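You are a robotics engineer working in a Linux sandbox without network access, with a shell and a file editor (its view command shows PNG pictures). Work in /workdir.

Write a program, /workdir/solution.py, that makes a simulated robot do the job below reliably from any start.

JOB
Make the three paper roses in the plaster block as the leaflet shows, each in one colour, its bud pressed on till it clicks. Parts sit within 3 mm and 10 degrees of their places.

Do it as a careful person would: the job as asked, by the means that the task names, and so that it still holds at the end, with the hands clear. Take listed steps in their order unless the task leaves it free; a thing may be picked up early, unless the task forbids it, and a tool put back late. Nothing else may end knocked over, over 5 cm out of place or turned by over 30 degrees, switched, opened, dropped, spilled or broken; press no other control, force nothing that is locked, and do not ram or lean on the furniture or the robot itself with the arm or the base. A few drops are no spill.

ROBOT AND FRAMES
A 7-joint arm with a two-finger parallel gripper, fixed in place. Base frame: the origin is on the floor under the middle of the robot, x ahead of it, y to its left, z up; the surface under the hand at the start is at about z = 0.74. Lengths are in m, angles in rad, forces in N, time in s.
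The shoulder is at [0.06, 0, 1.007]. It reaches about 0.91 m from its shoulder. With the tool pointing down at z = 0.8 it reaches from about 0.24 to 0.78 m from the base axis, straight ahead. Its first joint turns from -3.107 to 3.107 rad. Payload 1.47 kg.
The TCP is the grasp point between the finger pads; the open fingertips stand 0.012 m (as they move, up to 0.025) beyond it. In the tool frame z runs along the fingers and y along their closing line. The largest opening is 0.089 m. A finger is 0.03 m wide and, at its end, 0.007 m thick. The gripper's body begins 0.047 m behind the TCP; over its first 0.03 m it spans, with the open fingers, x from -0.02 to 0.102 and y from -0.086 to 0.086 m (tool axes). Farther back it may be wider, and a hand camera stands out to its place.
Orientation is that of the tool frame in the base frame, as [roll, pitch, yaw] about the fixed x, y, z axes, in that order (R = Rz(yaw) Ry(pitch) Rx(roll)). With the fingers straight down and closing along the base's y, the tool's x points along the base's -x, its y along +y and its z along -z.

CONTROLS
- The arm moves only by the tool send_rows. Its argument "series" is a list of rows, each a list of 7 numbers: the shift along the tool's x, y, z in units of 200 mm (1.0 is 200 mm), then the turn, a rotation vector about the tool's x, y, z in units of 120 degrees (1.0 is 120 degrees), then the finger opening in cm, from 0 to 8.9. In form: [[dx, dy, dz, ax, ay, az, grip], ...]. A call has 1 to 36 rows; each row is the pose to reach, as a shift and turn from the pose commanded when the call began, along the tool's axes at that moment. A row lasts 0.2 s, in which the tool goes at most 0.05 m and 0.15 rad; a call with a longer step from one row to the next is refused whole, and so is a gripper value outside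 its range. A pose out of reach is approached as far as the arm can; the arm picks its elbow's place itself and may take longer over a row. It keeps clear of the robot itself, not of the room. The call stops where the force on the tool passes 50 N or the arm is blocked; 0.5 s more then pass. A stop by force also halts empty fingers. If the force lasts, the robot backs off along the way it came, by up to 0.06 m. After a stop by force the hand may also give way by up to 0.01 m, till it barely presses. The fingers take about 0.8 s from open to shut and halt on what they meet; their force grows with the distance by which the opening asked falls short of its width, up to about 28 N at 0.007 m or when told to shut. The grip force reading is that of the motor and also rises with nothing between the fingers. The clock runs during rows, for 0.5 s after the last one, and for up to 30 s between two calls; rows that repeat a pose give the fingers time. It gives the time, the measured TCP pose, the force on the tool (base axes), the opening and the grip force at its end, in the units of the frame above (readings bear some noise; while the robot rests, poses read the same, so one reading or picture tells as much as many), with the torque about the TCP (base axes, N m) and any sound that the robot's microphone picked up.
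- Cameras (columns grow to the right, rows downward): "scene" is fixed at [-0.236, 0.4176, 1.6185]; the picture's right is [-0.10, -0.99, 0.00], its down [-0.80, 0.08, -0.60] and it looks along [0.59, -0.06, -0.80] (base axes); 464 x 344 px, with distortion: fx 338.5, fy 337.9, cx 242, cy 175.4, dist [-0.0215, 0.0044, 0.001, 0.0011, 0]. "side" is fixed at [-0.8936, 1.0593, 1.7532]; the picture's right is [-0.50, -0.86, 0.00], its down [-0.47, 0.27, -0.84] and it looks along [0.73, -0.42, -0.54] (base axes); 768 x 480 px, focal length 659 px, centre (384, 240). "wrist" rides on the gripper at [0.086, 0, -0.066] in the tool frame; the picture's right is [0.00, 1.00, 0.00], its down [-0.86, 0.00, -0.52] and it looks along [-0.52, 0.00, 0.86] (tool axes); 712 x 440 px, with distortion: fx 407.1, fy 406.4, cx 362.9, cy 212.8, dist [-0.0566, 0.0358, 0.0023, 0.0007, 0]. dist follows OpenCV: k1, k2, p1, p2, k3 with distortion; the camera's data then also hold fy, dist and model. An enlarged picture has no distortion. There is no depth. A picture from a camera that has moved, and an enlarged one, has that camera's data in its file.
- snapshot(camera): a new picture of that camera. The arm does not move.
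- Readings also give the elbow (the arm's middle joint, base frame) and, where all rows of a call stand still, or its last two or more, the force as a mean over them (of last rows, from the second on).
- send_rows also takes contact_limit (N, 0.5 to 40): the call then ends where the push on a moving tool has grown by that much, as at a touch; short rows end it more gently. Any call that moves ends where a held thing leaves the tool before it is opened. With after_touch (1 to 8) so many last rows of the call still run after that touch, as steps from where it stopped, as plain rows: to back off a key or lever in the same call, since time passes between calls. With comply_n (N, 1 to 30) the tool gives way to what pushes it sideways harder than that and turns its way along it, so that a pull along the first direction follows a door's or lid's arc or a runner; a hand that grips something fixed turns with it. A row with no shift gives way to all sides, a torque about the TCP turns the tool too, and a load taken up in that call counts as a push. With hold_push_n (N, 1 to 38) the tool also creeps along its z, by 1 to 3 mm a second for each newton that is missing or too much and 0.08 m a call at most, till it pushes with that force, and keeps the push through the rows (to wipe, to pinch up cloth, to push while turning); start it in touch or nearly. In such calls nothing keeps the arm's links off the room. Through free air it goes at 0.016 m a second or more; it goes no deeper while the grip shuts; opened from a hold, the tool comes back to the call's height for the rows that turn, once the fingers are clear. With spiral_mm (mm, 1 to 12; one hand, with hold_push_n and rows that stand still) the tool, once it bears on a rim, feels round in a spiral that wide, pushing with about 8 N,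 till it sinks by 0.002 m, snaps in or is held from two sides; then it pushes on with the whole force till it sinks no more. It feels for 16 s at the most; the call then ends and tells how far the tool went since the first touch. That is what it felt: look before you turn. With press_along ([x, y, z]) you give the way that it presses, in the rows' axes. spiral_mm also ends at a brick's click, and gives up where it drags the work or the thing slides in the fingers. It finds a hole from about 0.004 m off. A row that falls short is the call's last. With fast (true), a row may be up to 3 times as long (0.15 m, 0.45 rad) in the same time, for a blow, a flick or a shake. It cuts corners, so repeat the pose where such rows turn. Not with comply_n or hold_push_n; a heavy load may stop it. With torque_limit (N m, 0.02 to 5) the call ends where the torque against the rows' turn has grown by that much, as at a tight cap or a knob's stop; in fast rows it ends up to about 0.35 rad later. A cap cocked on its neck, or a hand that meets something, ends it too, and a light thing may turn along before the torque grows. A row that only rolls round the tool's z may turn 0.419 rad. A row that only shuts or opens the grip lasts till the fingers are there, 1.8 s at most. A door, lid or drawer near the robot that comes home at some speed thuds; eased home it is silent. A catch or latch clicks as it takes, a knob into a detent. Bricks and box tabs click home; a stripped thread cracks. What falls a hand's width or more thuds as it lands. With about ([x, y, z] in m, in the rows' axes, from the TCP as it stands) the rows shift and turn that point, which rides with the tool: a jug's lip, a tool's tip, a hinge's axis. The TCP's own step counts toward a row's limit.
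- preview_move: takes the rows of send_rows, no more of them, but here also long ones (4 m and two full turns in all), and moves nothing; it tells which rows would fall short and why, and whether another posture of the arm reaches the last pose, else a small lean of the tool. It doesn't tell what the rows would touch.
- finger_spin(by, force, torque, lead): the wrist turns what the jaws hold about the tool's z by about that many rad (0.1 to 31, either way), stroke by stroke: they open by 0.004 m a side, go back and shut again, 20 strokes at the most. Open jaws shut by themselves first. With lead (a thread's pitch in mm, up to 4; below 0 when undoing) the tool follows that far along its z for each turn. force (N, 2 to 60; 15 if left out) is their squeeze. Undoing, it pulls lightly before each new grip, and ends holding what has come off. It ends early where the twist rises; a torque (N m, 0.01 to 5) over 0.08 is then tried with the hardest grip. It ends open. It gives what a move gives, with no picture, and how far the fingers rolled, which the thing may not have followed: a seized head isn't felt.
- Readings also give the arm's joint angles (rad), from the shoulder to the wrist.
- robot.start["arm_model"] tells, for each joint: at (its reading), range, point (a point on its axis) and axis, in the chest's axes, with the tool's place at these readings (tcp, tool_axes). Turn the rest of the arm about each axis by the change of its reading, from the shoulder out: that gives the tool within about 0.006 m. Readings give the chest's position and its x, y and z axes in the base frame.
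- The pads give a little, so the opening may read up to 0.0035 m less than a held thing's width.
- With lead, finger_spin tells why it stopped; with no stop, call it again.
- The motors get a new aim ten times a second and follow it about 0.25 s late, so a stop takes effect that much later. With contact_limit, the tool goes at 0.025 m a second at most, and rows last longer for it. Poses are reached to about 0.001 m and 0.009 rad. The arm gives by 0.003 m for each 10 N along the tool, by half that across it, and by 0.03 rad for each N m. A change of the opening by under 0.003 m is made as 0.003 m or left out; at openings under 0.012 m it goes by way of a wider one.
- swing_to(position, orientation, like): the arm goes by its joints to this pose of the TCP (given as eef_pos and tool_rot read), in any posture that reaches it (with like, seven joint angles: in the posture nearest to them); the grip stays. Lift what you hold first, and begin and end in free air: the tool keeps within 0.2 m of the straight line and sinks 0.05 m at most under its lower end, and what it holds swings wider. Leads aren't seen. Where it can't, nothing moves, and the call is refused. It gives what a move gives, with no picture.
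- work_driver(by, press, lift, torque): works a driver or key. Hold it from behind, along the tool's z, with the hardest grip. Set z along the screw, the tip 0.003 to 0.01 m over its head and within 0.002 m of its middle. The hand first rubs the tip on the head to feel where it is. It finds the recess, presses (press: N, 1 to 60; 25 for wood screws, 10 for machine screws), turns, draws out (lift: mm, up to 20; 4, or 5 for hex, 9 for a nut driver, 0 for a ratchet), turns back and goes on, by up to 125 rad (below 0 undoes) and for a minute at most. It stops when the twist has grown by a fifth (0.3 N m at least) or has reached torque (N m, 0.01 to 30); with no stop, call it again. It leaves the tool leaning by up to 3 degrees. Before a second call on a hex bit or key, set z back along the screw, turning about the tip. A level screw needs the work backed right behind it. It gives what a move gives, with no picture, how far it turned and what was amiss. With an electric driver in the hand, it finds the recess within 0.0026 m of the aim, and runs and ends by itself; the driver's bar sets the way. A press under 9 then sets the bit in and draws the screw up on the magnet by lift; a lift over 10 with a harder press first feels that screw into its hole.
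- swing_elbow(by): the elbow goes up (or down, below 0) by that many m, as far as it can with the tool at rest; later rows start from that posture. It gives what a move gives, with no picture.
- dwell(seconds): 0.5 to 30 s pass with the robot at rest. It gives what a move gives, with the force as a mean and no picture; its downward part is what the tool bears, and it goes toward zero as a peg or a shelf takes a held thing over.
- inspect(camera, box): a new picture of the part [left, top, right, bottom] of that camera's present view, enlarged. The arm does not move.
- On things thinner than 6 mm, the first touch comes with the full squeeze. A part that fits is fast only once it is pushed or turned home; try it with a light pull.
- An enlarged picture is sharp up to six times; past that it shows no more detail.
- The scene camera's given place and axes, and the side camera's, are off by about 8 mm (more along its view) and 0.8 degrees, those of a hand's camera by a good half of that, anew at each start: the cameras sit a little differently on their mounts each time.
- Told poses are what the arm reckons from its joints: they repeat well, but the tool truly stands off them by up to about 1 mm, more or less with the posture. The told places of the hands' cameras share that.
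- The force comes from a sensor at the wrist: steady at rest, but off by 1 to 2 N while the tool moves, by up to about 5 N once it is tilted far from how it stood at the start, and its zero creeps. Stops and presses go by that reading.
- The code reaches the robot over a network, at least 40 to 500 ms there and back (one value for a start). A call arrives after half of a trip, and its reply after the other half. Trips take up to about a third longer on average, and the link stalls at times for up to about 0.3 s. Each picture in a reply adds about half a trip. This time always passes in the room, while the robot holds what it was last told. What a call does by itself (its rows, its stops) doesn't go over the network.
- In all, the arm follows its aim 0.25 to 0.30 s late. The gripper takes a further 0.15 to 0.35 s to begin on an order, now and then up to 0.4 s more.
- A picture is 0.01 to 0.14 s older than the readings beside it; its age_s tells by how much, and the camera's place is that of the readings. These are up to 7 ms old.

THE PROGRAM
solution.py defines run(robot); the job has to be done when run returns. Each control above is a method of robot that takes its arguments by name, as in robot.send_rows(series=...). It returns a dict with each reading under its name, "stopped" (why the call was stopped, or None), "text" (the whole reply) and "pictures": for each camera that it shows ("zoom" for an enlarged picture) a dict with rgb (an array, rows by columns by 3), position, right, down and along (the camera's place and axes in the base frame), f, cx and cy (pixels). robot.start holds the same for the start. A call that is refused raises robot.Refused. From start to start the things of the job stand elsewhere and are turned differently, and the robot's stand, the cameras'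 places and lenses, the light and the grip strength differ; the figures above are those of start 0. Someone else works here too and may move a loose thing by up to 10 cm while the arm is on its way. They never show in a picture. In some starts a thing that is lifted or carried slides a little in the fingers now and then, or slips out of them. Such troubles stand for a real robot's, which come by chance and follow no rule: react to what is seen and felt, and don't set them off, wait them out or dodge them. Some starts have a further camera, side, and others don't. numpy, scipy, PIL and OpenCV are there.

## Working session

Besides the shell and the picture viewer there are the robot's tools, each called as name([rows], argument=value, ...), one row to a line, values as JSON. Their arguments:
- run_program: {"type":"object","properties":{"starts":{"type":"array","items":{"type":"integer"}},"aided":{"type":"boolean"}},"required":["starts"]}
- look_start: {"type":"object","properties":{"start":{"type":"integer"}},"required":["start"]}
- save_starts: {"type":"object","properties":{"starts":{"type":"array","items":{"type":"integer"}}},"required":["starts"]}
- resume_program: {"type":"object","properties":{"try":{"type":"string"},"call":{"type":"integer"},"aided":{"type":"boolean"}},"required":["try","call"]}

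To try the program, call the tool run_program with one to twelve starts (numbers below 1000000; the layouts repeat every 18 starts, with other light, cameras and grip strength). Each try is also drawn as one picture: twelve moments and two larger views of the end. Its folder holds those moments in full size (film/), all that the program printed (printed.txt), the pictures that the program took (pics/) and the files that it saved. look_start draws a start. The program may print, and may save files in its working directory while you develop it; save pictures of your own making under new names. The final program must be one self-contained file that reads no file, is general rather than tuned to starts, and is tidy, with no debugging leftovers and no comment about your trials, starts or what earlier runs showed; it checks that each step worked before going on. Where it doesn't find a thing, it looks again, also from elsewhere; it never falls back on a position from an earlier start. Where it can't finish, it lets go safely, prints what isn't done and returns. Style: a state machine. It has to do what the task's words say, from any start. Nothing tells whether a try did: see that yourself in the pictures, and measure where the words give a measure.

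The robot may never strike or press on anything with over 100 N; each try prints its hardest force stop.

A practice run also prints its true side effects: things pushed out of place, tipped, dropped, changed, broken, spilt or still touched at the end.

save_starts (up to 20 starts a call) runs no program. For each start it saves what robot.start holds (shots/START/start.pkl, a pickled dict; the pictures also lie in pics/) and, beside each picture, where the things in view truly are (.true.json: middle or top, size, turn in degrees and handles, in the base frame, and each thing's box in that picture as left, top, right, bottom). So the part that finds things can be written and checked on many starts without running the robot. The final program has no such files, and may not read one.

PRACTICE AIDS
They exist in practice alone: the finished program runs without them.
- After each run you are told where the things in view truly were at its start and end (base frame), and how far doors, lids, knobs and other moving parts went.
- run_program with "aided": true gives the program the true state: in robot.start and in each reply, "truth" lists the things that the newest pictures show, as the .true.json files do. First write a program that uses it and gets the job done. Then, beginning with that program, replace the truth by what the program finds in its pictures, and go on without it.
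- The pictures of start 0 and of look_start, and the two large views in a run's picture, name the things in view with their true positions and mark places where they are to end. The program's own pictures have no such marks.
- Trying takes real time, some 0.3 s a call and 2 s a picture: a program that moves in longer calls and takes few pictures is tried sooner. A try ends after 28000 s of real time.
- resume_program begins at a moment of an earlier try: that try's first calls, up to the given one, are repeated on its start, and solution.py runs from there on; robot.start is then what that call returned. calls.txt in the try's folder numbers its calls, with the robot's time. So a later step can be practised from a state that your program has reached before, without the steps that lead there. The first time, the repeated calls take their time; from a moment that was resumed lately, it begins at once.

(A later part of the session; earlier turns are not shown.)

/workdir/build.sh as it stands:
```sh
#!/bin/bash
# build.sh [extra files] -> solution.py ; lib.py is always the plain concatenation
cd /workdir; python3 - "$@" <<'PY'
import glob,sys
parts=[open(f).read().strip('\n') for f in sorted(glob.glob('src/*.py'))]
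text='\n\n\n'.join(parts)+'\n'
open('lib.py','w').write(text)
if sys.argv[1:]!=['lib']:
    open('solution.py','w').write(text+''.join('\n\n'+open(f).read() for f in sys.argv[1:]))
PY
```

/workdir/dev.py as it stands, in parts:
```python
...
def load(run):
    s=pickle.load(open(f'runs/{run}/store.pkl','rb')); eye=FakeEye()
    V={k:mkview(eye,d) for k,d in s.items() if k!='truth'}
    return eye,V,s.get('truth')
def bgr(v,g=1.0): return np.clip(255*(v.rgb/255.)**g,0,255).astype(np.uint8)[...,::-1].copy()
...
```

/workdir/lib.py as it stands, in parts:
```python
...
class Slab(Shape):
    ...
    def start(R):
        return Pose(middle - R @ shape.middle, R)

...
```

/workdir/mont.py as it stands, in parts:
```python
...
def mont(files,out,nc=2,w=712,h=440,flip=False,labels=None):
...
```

```bash
cd /workdir && cat src/e_survey.py src/f_bench.py
```

```text
# ---------------------------------------------------------------- finding things on the bench

class Mosaic:
    """Colour classes of several views, laid on level planes of a grid."""

    def __init__(self, views, low, high, cell):
        self.views, self.low, self.cell = views, np.array(low, float), cell
        self.shape = tuple(np.int32((np.array(high) - low) / cell))

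    def place(self, index):
        return self.low + self.cell * np.array(index)

    def layers(self, height):
        """What each view shows at the cells of a plane."""
        corners = np.float32(list(itertools.product(*[(0, 20)] * 2)))
        for view in self.views:
            middle = (view.on_plane(view.centre, height)[:2] - self.low) / self.cell
            cells = np.float32(corners + np.rint(middle))
            pixels = view.project(np.column_stack([self.place(cells), np.full(4, height)]))
            warp = cv2.getPerspectiveTransform(cells[:, ::-1].copy(), np.float32(pixels))
            yield cv2.warpPerspective(view.classes, warp, self.shape[::-1],
                                      flags=cv2.INTER_NEAREST | cv2.WARP_INVERSE_MAP)

    def shares(self, height):
        """For each class, the share of the views that show it at each cell of a plane."""
        counts = np.zeros((8, *self.shape), np.float32)
        for layer in self.layers(height):
            counts += layer == np.arange(8)[:, None, None]
        counts[HIDDEN] = 0
        return counts / np.maximum(counts.sum(axis=0), min(2, len(self.views)))

    def match(self, image, template, radius, angles):
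        """Best place and turn of a template, a function of its own coordinates, and its score."""
        ticks = self.cell * np.arange(-int(radius / self.cell), int(radius / self.cell) + 1)
        x, y = np.meshgrid(ticks, ticks, indexing="ij")
        best = -np.inf, None, None
        for angle in angles:
            kernel = template(x * np.cos(angle) + y * np.sin(angle), y * np.cos(angle) - x * np.sin(angle))
            score = cv2.filter2D(image, -1, np.float32(kernel), borderType=cv2.BORDER_CONSTANT)
            peak = np.unravel_index(score.argmax(), score.shape)
            if score[peak] > best[0]:
                best = score[peak], self.place(peak), angle
        return best


def bench_mosaic(views, cell):
    return Mosaic(views, (-300, -900), (1100, 1000), cell)


def local_mosaic(views, centre, reach, cell):
    return Mosaic(views, centre[:2] - reach, centre[:2] + reach, cell)


def disc(radius):
    return cv2.getStructuringElement(cv2.MORPH_ELLIPSE, [2 * int(radius) + 1] * 2)


def find_block(views, top):
    """Rough pose of the block's top face: a pale bar with nothing pale round it."""
    def bar(u, v):
        inner, outer = (abs(u) < 116) & (abs(v) < 27), (abs(u) < 140) & (abs(v) < 52)
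        band = outer & ~((abs(u) < 124) & (abs(v) < 35))
        return inner / inner.sum() - band / band.sum()

    mosaic = bench_mosaic(views, 4.0)
    score, place, angle = mosaic.match(mosaic.shares(top)[CREAM], bar, 150, np.arange(0, 180, 4) * DEG)
    return Pose([*place, top], turn(Z * angle)) if score > 0.55 else None


def find_leaflet(views, block, table):
    """Pose of the leaflet's lower edge: a printed card near the block with bare table round its foot."""
    def card(u, v):
        inner = (abs(u) < 205) & (v > 4) & (v < 60)
        front = (abs(u) < 205) & (v < -4) & (v > -30)
        sides = (abs(u) > 225) & (abs(u) < 260) & (v > -30) & (v < 40)
        return inner / inner.sum() - 0.5 * front / front.sum() - 0.5 * sides / sides.sum()

    mosaic = local_mosaic(views, block.p, 600, 6.0)
    shares = mosaic.shares(table + 4)
    paper = shares[[CREAM, PINK, RED]].sum(axis=0) - shares[[WOOD, MAT]].sum(axis=0)
    angles = np.arctan2(block.p[1], block.p[0]) + np.arange(-160, -20, 3) * DEG
    score, place, angle = mosaic.match(paper, card, 270, angles)
    if score < 1.35:
        return None
    rough = Pose([*place, table + 4], turn(Z * angle) @ turn(X * LEAFLET_SLOPE))
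    prior = Prior(rough, turn(Z * angle), [10, 10, 1, 0.01, 0.01, 0.1])
    return fit(LEAFLET, CREAM, facing_views(views, rough.p, 4), rough, (15, 12, 8, 6, 4, 3), prior).pose


def facing_views(views, point, count):
    """The views that have a point nearest to their middle."""
    return sorted(views, key=lambda view: np.linalg.norm(view.project(point) - view.centre))[:count]


Spot = namedtuple("Spot", "colour middle radius standing")


def find_standing_stems(views, table):
    """Places where an upright line is green all along, and where a stem's shape fits."""
    mosaic = bench_mosaic(views, 2.0)
    heights = table + np.array([36, 50, 80, 92, 104, 112])
    score = cv2.GaussianBlur(sum(mosaic.shares(z)[GREEN] for z in heights) / len(heights), (0, 0), 0.7)
    spots = []
    while score.max() > 0.55:
        peak = np.unravel_index(score.argmax(), score.shape)
        cv2.circle(score, [int(v) for v in peak[::-1]], 15, 0, -1)
        foot = np.r_[mosaic.place(peak), table + MAT_THICKNESS]
        found = recognise_standing(facing_views(views, foot + STEM.middle, 3), foot)
        if found.support > 0.45:
            spots.append(Spot(GREEN, found.pose(STEM.middle), 30.0, True))
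    return spots


def find_spots(mosaic, table):
    """Small patches of the parts' colours, each with the radius of the largest circle that it holds."""
    height, cell = table + 18, mosaic.cell
    shares, spots = mosaic.shares(height), []
    for colour in (GREEN, RED, CREAM, PINK):
        mask = cv2.morphologyEx(np.uint8(shares[colour] > 0.55), cv2.MORPH_OPEN, disc(2.5 / cell))
        mask = cv2.morphologyEx(mask, cv2.MORPH_CLOSE, disc(5 / cell))
        _, labels, stats, _ = cv2.connectedComponentsWithStats(mask)
        mask[stats[labels, cv2.CC_STAT_AREA] * cell ** 2 > 8000] = 0
        depth = cv2.distanceTransform(mask, cv2.DIST_L2, 5) * cell
        room = cv2.GaussianBlur(depth, (0, 0), 3 / cell)
        while room.max() > 3.5:
            peak = np.unravel_index(room.argmax(), room.shape)
            spots.append(Spot(colour, np.r_[mosaic.place(peak), height], max(float(depth[peak]), 3.0), False))
            cv2.circle(room, [int(v) for v in peak[::-1]], int((1.2 * depth[peak] + 6) / cell), 0, -1)
    return spots


def find_hole(view, guess, reach):
    """Pixel of the dark spot on the pale block within so many mm of a guessed point, or None."""
    scale, pixel = view.scale(guess), view.project(guess)
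    half = int((reach + 8) * scale)
    if not view.contains(pixel, half):
        return None
    corner = np.int32(pixel) - half
    window = np.s_[corner[1]:corner[1] + 2 * half + 1, corner[0]:corner[0] + 2 * half + 1]
    grey = view.smooth[window].mean(axis=2)
    ground = cv2.morphologyEx(grey, cv2.MORPH_CLOSE, np.ones([int(5 * scale) * 2 + 1] * 2))
    darkness = np.clip((0.9 - grey / np.maximum(ground, 1)) / 0.35, 0, 1)
    count, labels, stats, middles = cv2.connectedComponentsWithStats(np.uint8(darkness > 0.1))
    for k in sorted(range(1, count), key=lambda k: np.linalg.norm(middles[k] - half)):
        spot = cv2.dilate(np.uint8(labels == k), np.ones((3, 3))) > 0
        around = (cv2.dilate(np.uint8(spot), np.ones([int(3 * scale) * 2 + 1] * 2)) > 0) & ~spot
        if (15 < darkness[spot].sum() / scale ** 2 < 70 and max(stats[k, 2:4]) < 11 * scale + 3
                and np.mean(view.classes[window][around] == CREAM) > 0.85):
            moments = cv2.moments(darkness * spot)
            return corner + np.array([moments["m10"], moments["m01"]]) / moments["m00"]
    return None


def calibrate(eye, views, block):
    """Sets the camera's mount from the block's holes; gives the block's pose, or None if too few agree."""
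    def unpack(x):
        return (Pose(CAMERA.p + x[:3], turn(x[3:6]) @ CAMERA.R),
                Pose(block.p + x[6:9], turn(Z * x[9]) @ block.R))

    def misses(x):
        mount, top = unpack(x)
        errors = [view.project(top(hole * X), view.tool * mount) - pixel for view, hole, pixel in spots]
        return np.r_[np.ravel(errors) / 0.5, x / [6, 6, 6, 0.012, 0.012, 0.012, 20, 20, 4, 0.2]]

    x, top = np.zeros(10), block
    for reach in (16, 6):
        spots = [(view, hole, find_hole(view, top(hole * X), reach)) for view in views for hole in HOLES]
        spots = [spot for spot in spots if spot[2] is not None]
        if len(spots) < 10:
            return None
        x = least_squares(misses, x, loss="soft_l1", x_scale=[1, 1, 1, .002, .002, .002, 1, 1, 1, .01]).x
        eye.mount, top = unpack(x)
    return top if np.median(abs(misses(x)[:-10])) < 1.5 else None
# ---------------------------------------------------------------- what is known of the bench

Part = namedtuple("Part", "shape colour pose")


def balls(points, radius):
    points = np.reshape(points, (-1, 3))
    return np.column_stack([points, np.broadcast_to(radius, len(points))])


def lattice(spacing, *spans):
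    ticks = [np.linspace(low, high, int(np.ceil((high - low) / spacing)) + 1) for low, high in spans]
    return np.array(list(itertools.product(*ticks)))


class Bench:
    """The places of the things, and the room that they leave for the hand. Obstacles are balls."""

    def __init__(self, block):
        self.block = block
        self.table = block.p[2] - BLOCK_SIZE[2]
        self.leaflet = None
        self.spots = []
        self.roses = [[], [], []]
        self.mosaic, self.mats, self.free = None, None, None

    def update(self, views):
        """Maps the mats and the loose parts anew."""
        self.leaflet = find_leaflet(views, self.block, self.table) or self.leaflet
        self.blank(views)
        self.mosaic = bench_mosaic(views, 2.0)
        mat = np.uint8(self.mosaic.shares(self.table + MAT_THICKNESS)[MAT] > 0.7)
        self.free = cv2.morphologyEx(mat, cv2.MORPH_OPEN, disc(3))
        count, labels, stats, _ = cv2.connectedComponentsWithStats(self.free)
        self.mats = np.zeros_like(mat)
        for k in range(1, count):
            frame = cv2.minAreaRect(cv2.findNonZero(np.uint8(labels == k)))
            if stats[k, cv2.CC_STAT_AREA] > max(0.6 * np.prod(frame[1]), 8000):
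                cv2.fillConvexPoly(self.mats, np.int32(np.rint(cv2.boxPoints(frame))), 1)
        self.mats = 2 * (cv2.distanceTransform(self.mats, cv2.DIST_L2, 5)
                         - cv2.distanceTransform(1 - self.mats, cv2.DIST_L2, 5))
        stems = find_standing_stems(views, self.table)
        for view in views:
            view.hide([stem.middle - STEM.middle + lattice(70, (-25, 25), (-25, 25), (45, 75)) for stem in stems],
                      GREEN)
        self.spots = stems + find_spots(self.mosaic, self.table)

    def blank(self, views):
        """Takes the block, the roses and the leaflet out of the views' colour classes."""
        bodies = [self.block(lattice(300, (-121, 121), (-32, 32), (-50, 2)))]
        bodies += [part.pose(1.1 * (part.shape.skin - part.shape.middle) + part.shape.middle)
                   for rose in self.roses for part in rose]
        if self.leaflet:
            bodies.append(self.leaflet(lattice(500, (-214, 214), (-4, 345), (0, 0))))
            bodies.append(self.leaflet.p + lattice(500, (-214, 214), (0, 190), (0, 0))
                          @ (self.leaflet.R @ turn(-X * LEAFLET_SLOPE)).T)
        for view in views:
            view.hide(bodies)

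    def on_mat(self, points):
        """How far points lie within the edge of a mat; below 0 outside."""
        index = np.rint((np.asarray(points)[..., :2] - self.mosaic.low) / self.mosaic.cell)
        index = np.clip(index, 0, np.array(self.mosaic.shape) - 1).astype(int)
        return self.mats[index[..., 0], index[..., 1]]

    def floor(self, points):
        return self.table + MAT_THICKNESS * (self.on_mat(points) > -2)

    def move_block(self, block):
        change = block * self.block.inverse()
        self.roses = [[part._replace(pose=change * part.pose) for part in rose] for rose in self.roses]
        self.block = block

    def obstacles(self, without=None):
        """All that is known to stand on the table, but for the low things round a point."""
        shell = lattice(9, (-113, 113), (-24, 24), (-45, -5))
        shell = shell[(abs(shell[:, 0]) > 112) | (abs(shell[:, 1]) > 23) | (shell[:, 2] > -6)]
        found = [balls(self.block(shell), 10)]
        if self.leaflet:
            found.append(balls(self.leaflet(lattice(14, (-210, 210), (0, 335), (0, 0))), 13))
        found += [balls(part.pose(part.shape.skin), 0.3) for rose in self.roses for part in rose]
        for spot in self.spots:
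            gap = np.inf if without is None else np.linalg.norm((spot.middle - without)[:2])
            if spot.standing and gap > 15:
                found.append(balls(spot.middle + np.outer([-55, -10, 25, 45, 63], Z), [16, 36, 12, 12, 12]))
            elif not spot.standing and gap > 60 and self.on_mat(spot.middle) > -200:
                found.append(balls(spot.middle - 4 * Z, max(spot.radius, 11) + 6))
        return np.concatenate(found)

    def clutter(self, views, part):
        """Pegs, sockets and other parts that close views show round a part, as short posts."""
        middle = part.pose(part.shape.middle)
        mosaic = local_mosaic(views, middle, 66, 1.5)
        cells = mosaic.place(np.moveaxis(np.indices(mosaic.shape), 0, -1))
        cells = np.dstack([cells, np.full(mosaic.shape, self.table + 18)])
        outline = part.pose(part.shape.middle + 1.08 * (part.shape.skin - part.shape.middle))
        foreign, bare = np.zeros((2, *mosaic.shape), bool)
        for view in views:
            pixels = view.project(cells)
            classes = np.where(view.sample(view.outline_mask([outline]), pixels), HIDDEN,
                               view.sample(view.classes, pixels))
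            wood = self.on_mat(view.on_plane(pixels, self.table + MAT_THICKNESS)) > 7
            thing = (classes >= GREEN) | (classes == WOOD) & wood
            foreign |= thing
            bare |= ~thing & (classes != HIDDEN)
        posts = cv2.morphologyEx(np.uint8(foreign & ~bare), cv2.MORPH_OPEN, np.ones((3, 3))) > 0
        return balls([cells[::2, ::2][posts[::2, ::2]] + Z * z for z in (-8, 0, 7)], 3)

    def clearance(self, obstacles, tool, opening, load=None):
        """The least gap between the hand, with its load (points in the tool frame), and the things."""
        boxes = np.r_[finger_boxes(opening), BODY_BOXES]
        ends = tool(corners(boxes).reshape(-1, 3))
        if load is not None:
            boxes = np.r_[boxes, [np.column_stack([load.min(axis=0), load.max(axis=0)])]]
            ends = np.r_[ends, tool(load)]
        points = tool.local(obstacles[:, :3])
        near = np.all((points > boxes[..., 0].min(axis=0) - 60) & (points < boxes[..., 1].max(axis=0) + 60), axis=1)
        gaps = box_distance(points[near], boxes) - obstacles[near, 3]
        return min(np.min(ends[:, 2] - self.floor(ends)), np.min(gaps, initial=45.0))
```

```bash
cd /workdir && cat dev.py mont.py; cat dev_collect.py | head -120
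```

```text
import pickle,cv2,numpy as np,sys,time,os
os.system('./build.sh lib')
from lib import *
import lib
from mont import mont
np.set_printoptions(precision=2,suppress=True,linewidth=200)
class FakeEye(Eye):
    def __init__(s): s.mount=CAMERA; s.palette=None
def mkview(eye,d):
    A=d['R']@CAMERA.R
    pic=dict(f=d['f'],cx=d['c'][0],cy=d['c'][1],rgb=cv2.imdecode(d['png'],1),right=A[:,0],down=A[:,1],along=A[:,2])
    v=View(eye,pic,d['p'],d['screens'] if 'screens' in d else list(corners(finger_boxes(d['opening']+1)+[-1,1]))); v.truth=d.get('truth'); return v
def load(run):
    s=pickle.load(open(f'runs/{run}/store.pkl','rb')); eye=FakeEye()
    V={k:mkview(eye,d) for k,d in s.items() if k!='truth'}
    return eye,V,s.get('truth')
def bgr(v,g=1.0): return np.clip(255*(v.rgb/255.)**g,0,255).astype(np.uint8)[...,::-1].copy()
def dots(im,uv,col=(0,255,255),r=1.3):
    for q in np.reshape(uv,(-1,2)):
        if np.all(abs(q)<5000): cv2.circle(im,tuple(int(x) for x in q*8),int(r*8),col,-1,cv2.LINE_AA,3)
RUNS=['009_start0','009_start7','009_start9','009_start11']
PAL=np.array([[60,0,60],[0,0,0],[140,120,90],[60,120,170],[0,200,0],[0,0,230],[255,255,255],[220,130,255]],np.uint8)
def prep(run):
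    eye,V,T=load(run); S=[v for k,v in V.items() if k.startswith('survey')]
    eye.palette=Palette(S); b=find_block(S,790)
    top=calibrate(eye,S+[v for k,v in V.items() if k.startswith('cal')],b)
    for v in V.values():
        for k in ('covered','classes'): v.__dict__.pop(k,None)
    return eye,V,T,S,b,top
def draw(v,shape,pose,g=0.7,im=None,r=1.2):
    im=bgr(v,g) if im is None else im
    P,N,W,D=shape.edges(pose.local(v.camera.p)); uv=v.project(pose(P))
    dots(im,uv[W==1],r=r); dots(im,uv[W<1],(255,255,0),r=r); return im
def kind(name):
    sh=STEM if 'stem' in name else CALYX if 'calyx' in name else LARGE if 'large' in name else MEDIUM if 'medium' in name else SMALL if 'small' in name else BUD
    co=RED if 'red' in name else PINK if 'pink' in name else CREAM if 'cream' in name else GREEN
    return sh,co
def old_eye():
    eye=FakeEye(); eye.mount=Pose(CAMERA.p+[-2.173,5.558,4.809],turn(np.array([-2.784,-1.352,4.795])*1e-3)@CAMERA.R)
    eye.palette=Palette([old_view(eye,'004_start2/calyx_top'),old_view(eye,'004_start2/calyx_side')]); return eye
def old_view(eye,n,opening=88):
    d=pickle.load(open(f'runs/{n}.pkl','rb')); return View(eye,d['pic'],d['p']*1000,list(corners(finger_boxes(opening+1)+[-1,1])))
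def refit(build,x,sig,items,reaches,pose_sig=[.5,.5,.5,.01,.01,.05]):
    """items: [view,pose,colour(,sig)] ; joint GN on shape params and per-view poses"""
    x0=np.array(x,float); x=x0.copy(); P0=[it[1] for it in items]; n=len(x)
    for reach in reaches:
        sh=build(x); shs=[build(x+1e-5*e) for e in np.eye(n)]
        H=np.diag(1/np.array(sig,float)**2); g=-H@(x-x0); back=[]
        for it,p0 in zip(items,P0):
            v,pose,co=it[:3]; e=pose.local(v.camera.p); P,N,W,D=sh.edges(e); W=W*0+1
            off,cl,seen=find_edges(v,pose(P),N@pose.R.T,reach,co)
            Js=np.zeros((len(P),n))
            for i,s2 in enumerate(shs):
                P2=s2.edges(e)[0]
                if len(P2)==len(P): Js[:,i]=np.clip(((P2-P)*N).sum(1)/1e-5,-30,30)
            Nw=N@pose.R.T; Jp=np.c_[Nw,np.cross(pose(P)-pose.p,Nw)]
            w=W*cl*seen/(1+(off/(0.4*reach))**2)/(0.1+.4*reach)**2
            A=np.diag(1/np.array(it[3] if len(it)>3 else pose_sig)**2); away=np.r_[pose.p-p0.p,turn_vector(pose.R@p0.R.T)]
            Hpp=Jp.T*w@Jp+A; gp=Jp.T*w@off-A@away; Hsp=Js.T*w@Jp; K=np.linalg.inv(Hpp)
            H=H+Js.T*w@Js-Hsp@K@Hsp.T; g=g+Js.T*w@off-Hsp@K@gp; back.append((K,gp,Hsp))
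        dx=np.linalg.solve(H,g); x=x+dx
        for it,(K,gp,Hsp) in zip(items,back):
            d=K@(gp-Hsp.T@dx); it[1]=Pose(it[1].p+d[:3],turn(d[3:])@it[1].R)
    return x
import cv2,numpy as np,sys
def mont(files,out,nc=2,w=712,h=440,flip=False,labels=None):
    ims=[]
    for k,f in enumerate(files):
        im=cv2.imread(f) if isinstance(f,str) else f
        if flip: im=im[::-1,::-1]
        s=min(w/im.shape[1],h/im.shape[0])
        im=cv2.resize(im,None,fx=s,fy=s,interpolation=cv2.INTER_AREA if s<1 else cv2.INTER_CUBIC)[:h,:w]
        c=np.zeros((h,w,3),np.uint8); c[:im.shape[0],:im.shape[1]]=im
        lab=labels[k] if labels else (f.split('/')[-1][:-4] if isinstance(f,str) else '')
        cv2.putText(c,lab,(4,16),0,0.5,(0,255,255),1)
        ims.append(c)
    while len(ims)%nc: ims.append(np.zeros((h,w,3),np.uint8))
    cv2.imwrite(out,np.vstack([np.hstack(ims[i:i+nc]) for i in range(0,len(ims),nc)]))
if __name__=='__main__':
    mont(sys.argv[5:],sys.argv[1],int(sys.argv[2]),int(sys.argv[3]),int(sys.argv[4]))

import pickle,time
def dump(store,name,v,**kw):
    store[name]=dict(png=cv2.imencode('.png',v.rgb)[1],f=v.f,c=v.centre,p=v.tool.p,R=v.tool.R,opening=v.opening,**kw)
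def run(robot):
    t0=time.time()
    arm=Arm(robot); eye=Eye(arm); kin=arm.kin; store={}; truth={}
    def tr(r):
        for t in r.get('truth',[]): truth[(t['name'],tuple(t['centre']))]=t
    tr(robot.start)
    def go(g,tag=''):
        qs=kin.postures(g)
        if not qs: print('no ik',tag); return False
        ok=arm.swing(g,qs[0])
        if not ok: print('swing failed',tag,qs[0],arm.reply['stopped'])
        elif abs(arm.joints-qs[0]).max()>0.1: print('other posture',tag,qs[0],arm.joints)
        return ok
    arm.move(Pose([*arm.aim.p[:2],1090],arm.aim.R))
    for i,az in enumerate(np.arange(-78,118,13)*DEG):
        P=kin.shoulder*[1,1,0]+heading(az)*530+Z*740
        g=eye.facing(P,hand_axes(az+np.pi/2,23*DEG),450,(0,-62))
        if i==0: go(g,'survey')
        else: arm.move(g,rest=1)
        dump(store,f'survey{i}',eye.wide()); tr(arm.reply)
    print('survey',arm.reply['clock'],time.time()-t0,arm.joints,arm.aim.p)
    b=[t for t in truth.values() if 'block' in t['name']][0]; B=np.array(b['centre'])*1000+Z*25; az=kin.azimuth(B)
    go(Pose(B+Z*290,hand_axes(az+np.pi/2)))
    for i,(side,pitch,d) in enumerate([(90,31,300),(90,0,160),(135,-10,230),(180,31,170),(180,0,300),(225,-10,230),(270,0,160),(270,31,300)]):
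        if go(eye.facing(B,hand_axes(az+side*DEG,pitch*DEG),d),'cal'): dump(store,f'cal{i}',eye.wide()); tr(arm.reply)
    print('cal',arm.reply['clock'],time.time()-t0)
    things=sorted([t for t in truth.values() if 'block' not in t['name']],key=lambda t:kin.azimuth(np.array(t['centre'])*1000))
    for i,t in enumerate(things):
        if 'calyx' in t['name'] and i%3: continue
        P=np.array(t['centre'])*1000; az=kin.azimuth(P); stem='stem' in t['name']
        R=hand_axes(az+np.pi if 0 else az,NADIR+(0 if kin.radius(P)<700 else .2)-(.2 if stem else 0))
        g=eye.facing(P,R,290 if stem else 260,(55,-25))
        if go(g,t['name']):
            dump(store,f'part{i}a',eye.close(P,75 if stem else 62),truth=t)
            arm.move(g.shifted(R[:,1]*110),rest=1); dump(store,f'part{i}b',eye.close(P,75 if stem else 62),truth=t)
    print('parts',arm.reply['clock'],time.time()-t0)
    store['truth']=list(truth.values())
    pickle.dump(store,open('store.pkl','wb'))
```

View /workdir/start0/pics/000_scene.png

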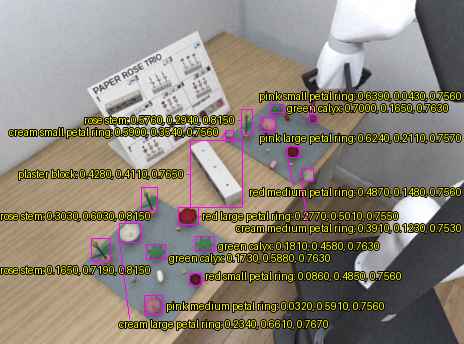

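```bash
cd /workdir && ls shots | head -30; ls shots/0 shots/0/pics; python3 -c "
import json
for t in json.load(open('shots/0/pics/000_scene.true.json'))[:40] if isinstance(json.load(open('shots/0/pics/000_scene.true.json')),list) else json.load(open('shots/0/pics/000_scene.true.json')).items(): print(t)
" | cut -c1-300; ls v | tr '\n' ' '; ls runs
```

```text
0
1
10
11
12
13
14
15
16
17
2
3
4
5
6
7
8
9
shots/0:
pics
start.pkl

shots/0/pics:
000_scene.json
000_scene.png
000_scene.true.json
000_side.json
000_side.png
000_side.true.json
000_wrist.json
000_wrist.png
000_wrist.true.json
('time_s', 0.0)
('things', [{'name': 'plaster block', 'centre': [0.428, 0.411, 0.765], 'size': [0.236, 0.058, 0.05], 'yaw': 25.0, 'tilt': 0, 'foot_top_z': [0.74, 0.79], 'box': [190, 140, 242, 207]}, {'name': 'rose stem', 'centre': [0.165, 0.719, 0.815], 'size': [0.06, 0.017, 0.139], 'yaw': -40.0, 'tilt': 0, 'foot_t
a.png b.png c.png d.png fitC.png fitL.png fitM.png fitS.png l_notch.png m_notch.png row0.png row1.png row2.png s_notch.png scene0.png scene1.png side0.png side1.png st_foot.png st_side.png 002_start2
003_start2
004_start2
005_start2
006_start2
007_start2
008_start2
009_start0
009_start11
009_start7
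009_start9
```

```bash
cd /workdir && sed -i 's/if found.support > 0.45:/if found.detail > 0.6:/' src/e_survey.py && cat > t_show.py <<'EOF'
from dev import *
eye,V,T=load('009_start7')
ks=[k for k in V if k.startswith('part') and k.endswith('a')]
mont([bgr(V[k],0.8) for k in ks],'v/a.png',5,300,220,labels=[V[k].truth['name'] for k in ks])
for t in T: print(t)
EOF
python3 t_show.py | cut -c1-200 | head -50
```

```text
{'name': 'plaster block', 'centre': [0.365, 0.428, 0.765], 'size': [0.236, 0.058, 0.05], 'yaw': -157.0, 'tilt': 0, 'foot_top_z': [0.74, 0.79]}
{'name': 'rose stem', 'centre': [0.143, 0.729, 0.815], 'size': [0.06, 0.017, 0.139], 'yaw': -44.0, 'tilt': 0, 'foot_top_z': [0.746, 0.885]}
{'name': 'green calyx', 'centre': [0.142, 0.598, 0.763], 'size': [0.053, 0.047, 0.01], 'yaw': -44.0, 'tilt': 0, 'foot_top_z': [0.758, 0.768]}
{'name': 'red large petal ring', 'centre': [0.218, 0.516, 0.758], 'size': [0.056, 0.054, 0.018], 'yaw': 133.0, 'tilt': 21, 'foot_top_z': [0.737, 0.778]}
{'name': 'red medium petal ring', 'centre': [0.579, 0.166, 0.757], 'size': [0.043, 0.042, 0.02], 'yaw': -61.0, 'tilt': 7, 'foot_top_z': [0.744, 0.77]}
{'name': 'red small petal ring', 'centre': [0.13, 0.39, 0.752], 'size': [0.029, 0.028, 0.02], 'yaw': -80.0, 'tilt': 43, 'foot_top_z': [0.731, 0.773]}
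{'name': 'rose stem', 'centre': [0.273, 0.604, 0.815], 'size': [0.06, 0.017, 0.139], 'yaw': -44.0, 'tilt': 0, 'foot_top_z': [0.746, 0.885]}
{'name': 'green calyx', 'centre': [0.141, 0.467, 0.763], 'size': [0.053, 0.047, 0.01], 'yaw': -44.0, 'tilt': 0, 'foot_top_z': [0.758, 0.768]}
{'name': 'cream large petal ring', 'centre': [0.208, 0.666, 0.767], 'size': [0.056, 0.054, 0.018], 'yaw': -44.0, 'tilt': 0, 'foot_top_z': [0.758, 0.776]}
{'name': 'cream medium petal ring', 'centre': [0.448, 0.127, 0.756], 'size': [0.043, 0.042, 0.02], 'yaw': 171.0, 'tilt': 0, 'foot_top_z': [0.746, 0.766]}
{'name': 'cream small petal ring', 'centre': [0.587, 0.369, 0.756], 'size': [0.029, 0.028, 0.02], 'yaw': 143.0, 'tilt': 0, 'foot_top_z': [0.746, 0.766]}
{'name': 'rose stem', 'centre': [0.595, 0.304, 0.815], 'size': [0.06, 0.017, 0.139], 'yaw': -41.0, 'tilt': 0, 'foot_top_z': [0.746, 0.885]}
{'name': 'green calyx', 'centre': [0.731, 0.186, 0.763], 'size': [0.053, 0.047, 0.01], 'yaw': -41.0, 'tilt': 0, 'foot_top_z': [0.758, 0.768]}
{'name': 'pink large petal ring', 'centre': [0.532, 0.232, 0.767], 'size': [0.056, 0.054, 0.018], 'yaw': -41.0, 'tilt': 0, 'foot_top_z': [0.758, 0.776]}
{'name': 'pink medium petal ring', 'centre': [0.153, 0.807, 0.753], 'size': [0.043, 0.042, 0.02], 'yaw': 141.0, 'tilt': 31, 'foot_top_z': [0.732, 0.774]}
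{'name': 'pink small petal ring', 'centre': [0.646, 0.079, 0.756], 'size': [0.029, 0.028, 0.02], 'yaw': -33.0, 'tilt': 0, 'foot_top_z': [0.746, 0.766]}
```

View /workdir/v/a.png

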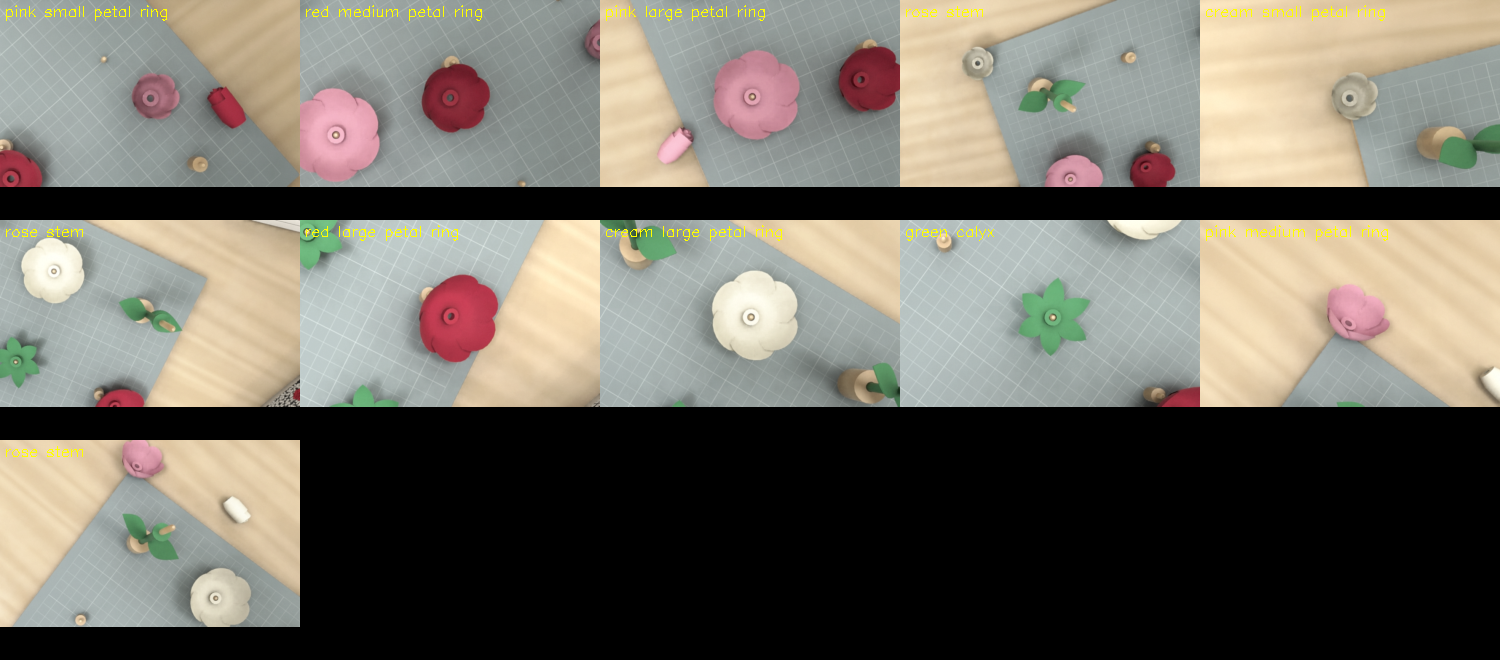

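```bash
cd /workdir && ls runs/009_start0 runs/009_start0/pics | head -30; head -20 runs/009_start0/calls.txt | cut -c1-200; du -sh runs; df -h . | tail -1; cat runs/009_start0/pics/$(ls runs/009_start0/pics | grep json | tail -1); python3 - <<'EOF'
import pickle
s=pickle.load(open('shots/0/start.pkl','rb'))
print(s.keys()); print(s['arm_model'])
EOF
```

```text
runs/009_start0:
calls.txt
film
film.png
pics
printed.txt
solution.py
store.pkl

runs/009_start0/pics:
000_scene.json
000_scene.png
000_side.json
000_side.png
000_wrist.json
000_wrist.png
004_wrist.json
004_wrist.png
006_wrist.json
006_wrist.png
008_wrist.json
008_wrist.png
011_wrist.json
011_wrist.png
013_wrist.json
013_wrist.png
015_wrist.json
015_wrist.png
018_wrist.json
018_wrist.png
1 1.0 s send_rows
2 5.4 s swing_to
3 5.5 s snapshot
4 7.2 s send_rows
5 7.3 s snapshot
6 9.1 s send_rows
7 9.2 s snapshot
8 10.9 s send_rows
9 11.0 s snapshot
10 12.7 s send_rows
11 12.8 s snapshot
12 14.5 s send_rows
13 14.6 s snapshot
14 16.5 s send_rows
15 16.6 s snapshot
16 18.3 s send_rows
17 18.5 s snapshot
18 20.2 s send_rows
19 20.3 s snapshot
20 22.1 s send_rows
324M	runs
/dev/vda        252G  1.8G   80G   3% /
{"position": [0.0876, 0.5682, 1.0154], "right": [0.9987, 0.0499, 0.0018], "down": [0.0499, -0.9988, 0.0035], "along": [0.0019, -0.0034, -1.0], "f": 912.4, "cx": 553.1, "cy": 315.4, "age_s": 0.104}dict_keys(['stopped', 'text', 'clock', 'eef_pos', 'tool_rot', 'ft_force', 'moment', 'grip_width', 'grasp_force', 'joint angles', 'elbow', 'chest position', 'chest axes', 'pictures', 'arm_model'])
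{'at': [1.52489, -0.72414, -0.92415, 2.13681, -0.55885, 1.50639, -2.35619], 'range': [[-3.05433, 3.05433], [-2.02458, 2.05949], [-3.05433, 3.05433], [-0.05236, 3.15905], [-3.05433, 3.05433], [-1.65806, 3.10669], [-3.05433, 3.05433]], 'point': [[0.06, 0.0, 0.0], [0.06, 0.0, 0.0], [0.0511, -0.1939, 0.2195], [0.094, -0.1722, 0.2404], [0.3681, 0.0431, 0.2838], [0.3681, 0.0431, 0.2838], [0.4219, 0.0967, 0.1868]], 'axis': [[0.0, 0.0, 1.0], [-0.999, 0.0458, 0.0], [-0.0304, -0.6619, 0.749], [-0.5744, 0.6248, 0.5288], [0.7067, 0.7046, -0.0648], [-0.7061, 0.7081, -0.0004], [0.0, -0.0006, -1.0]], 'slides': [False, False, False, False, False, False, False], 'tcp': [0.4219, 0.0966, 0.037], 'tool_axes': [[-1.0, 0.0015, 0.0], [0.0015, 1.0, -0.0006], [0.0, -0.0006, -1.0]]}
```

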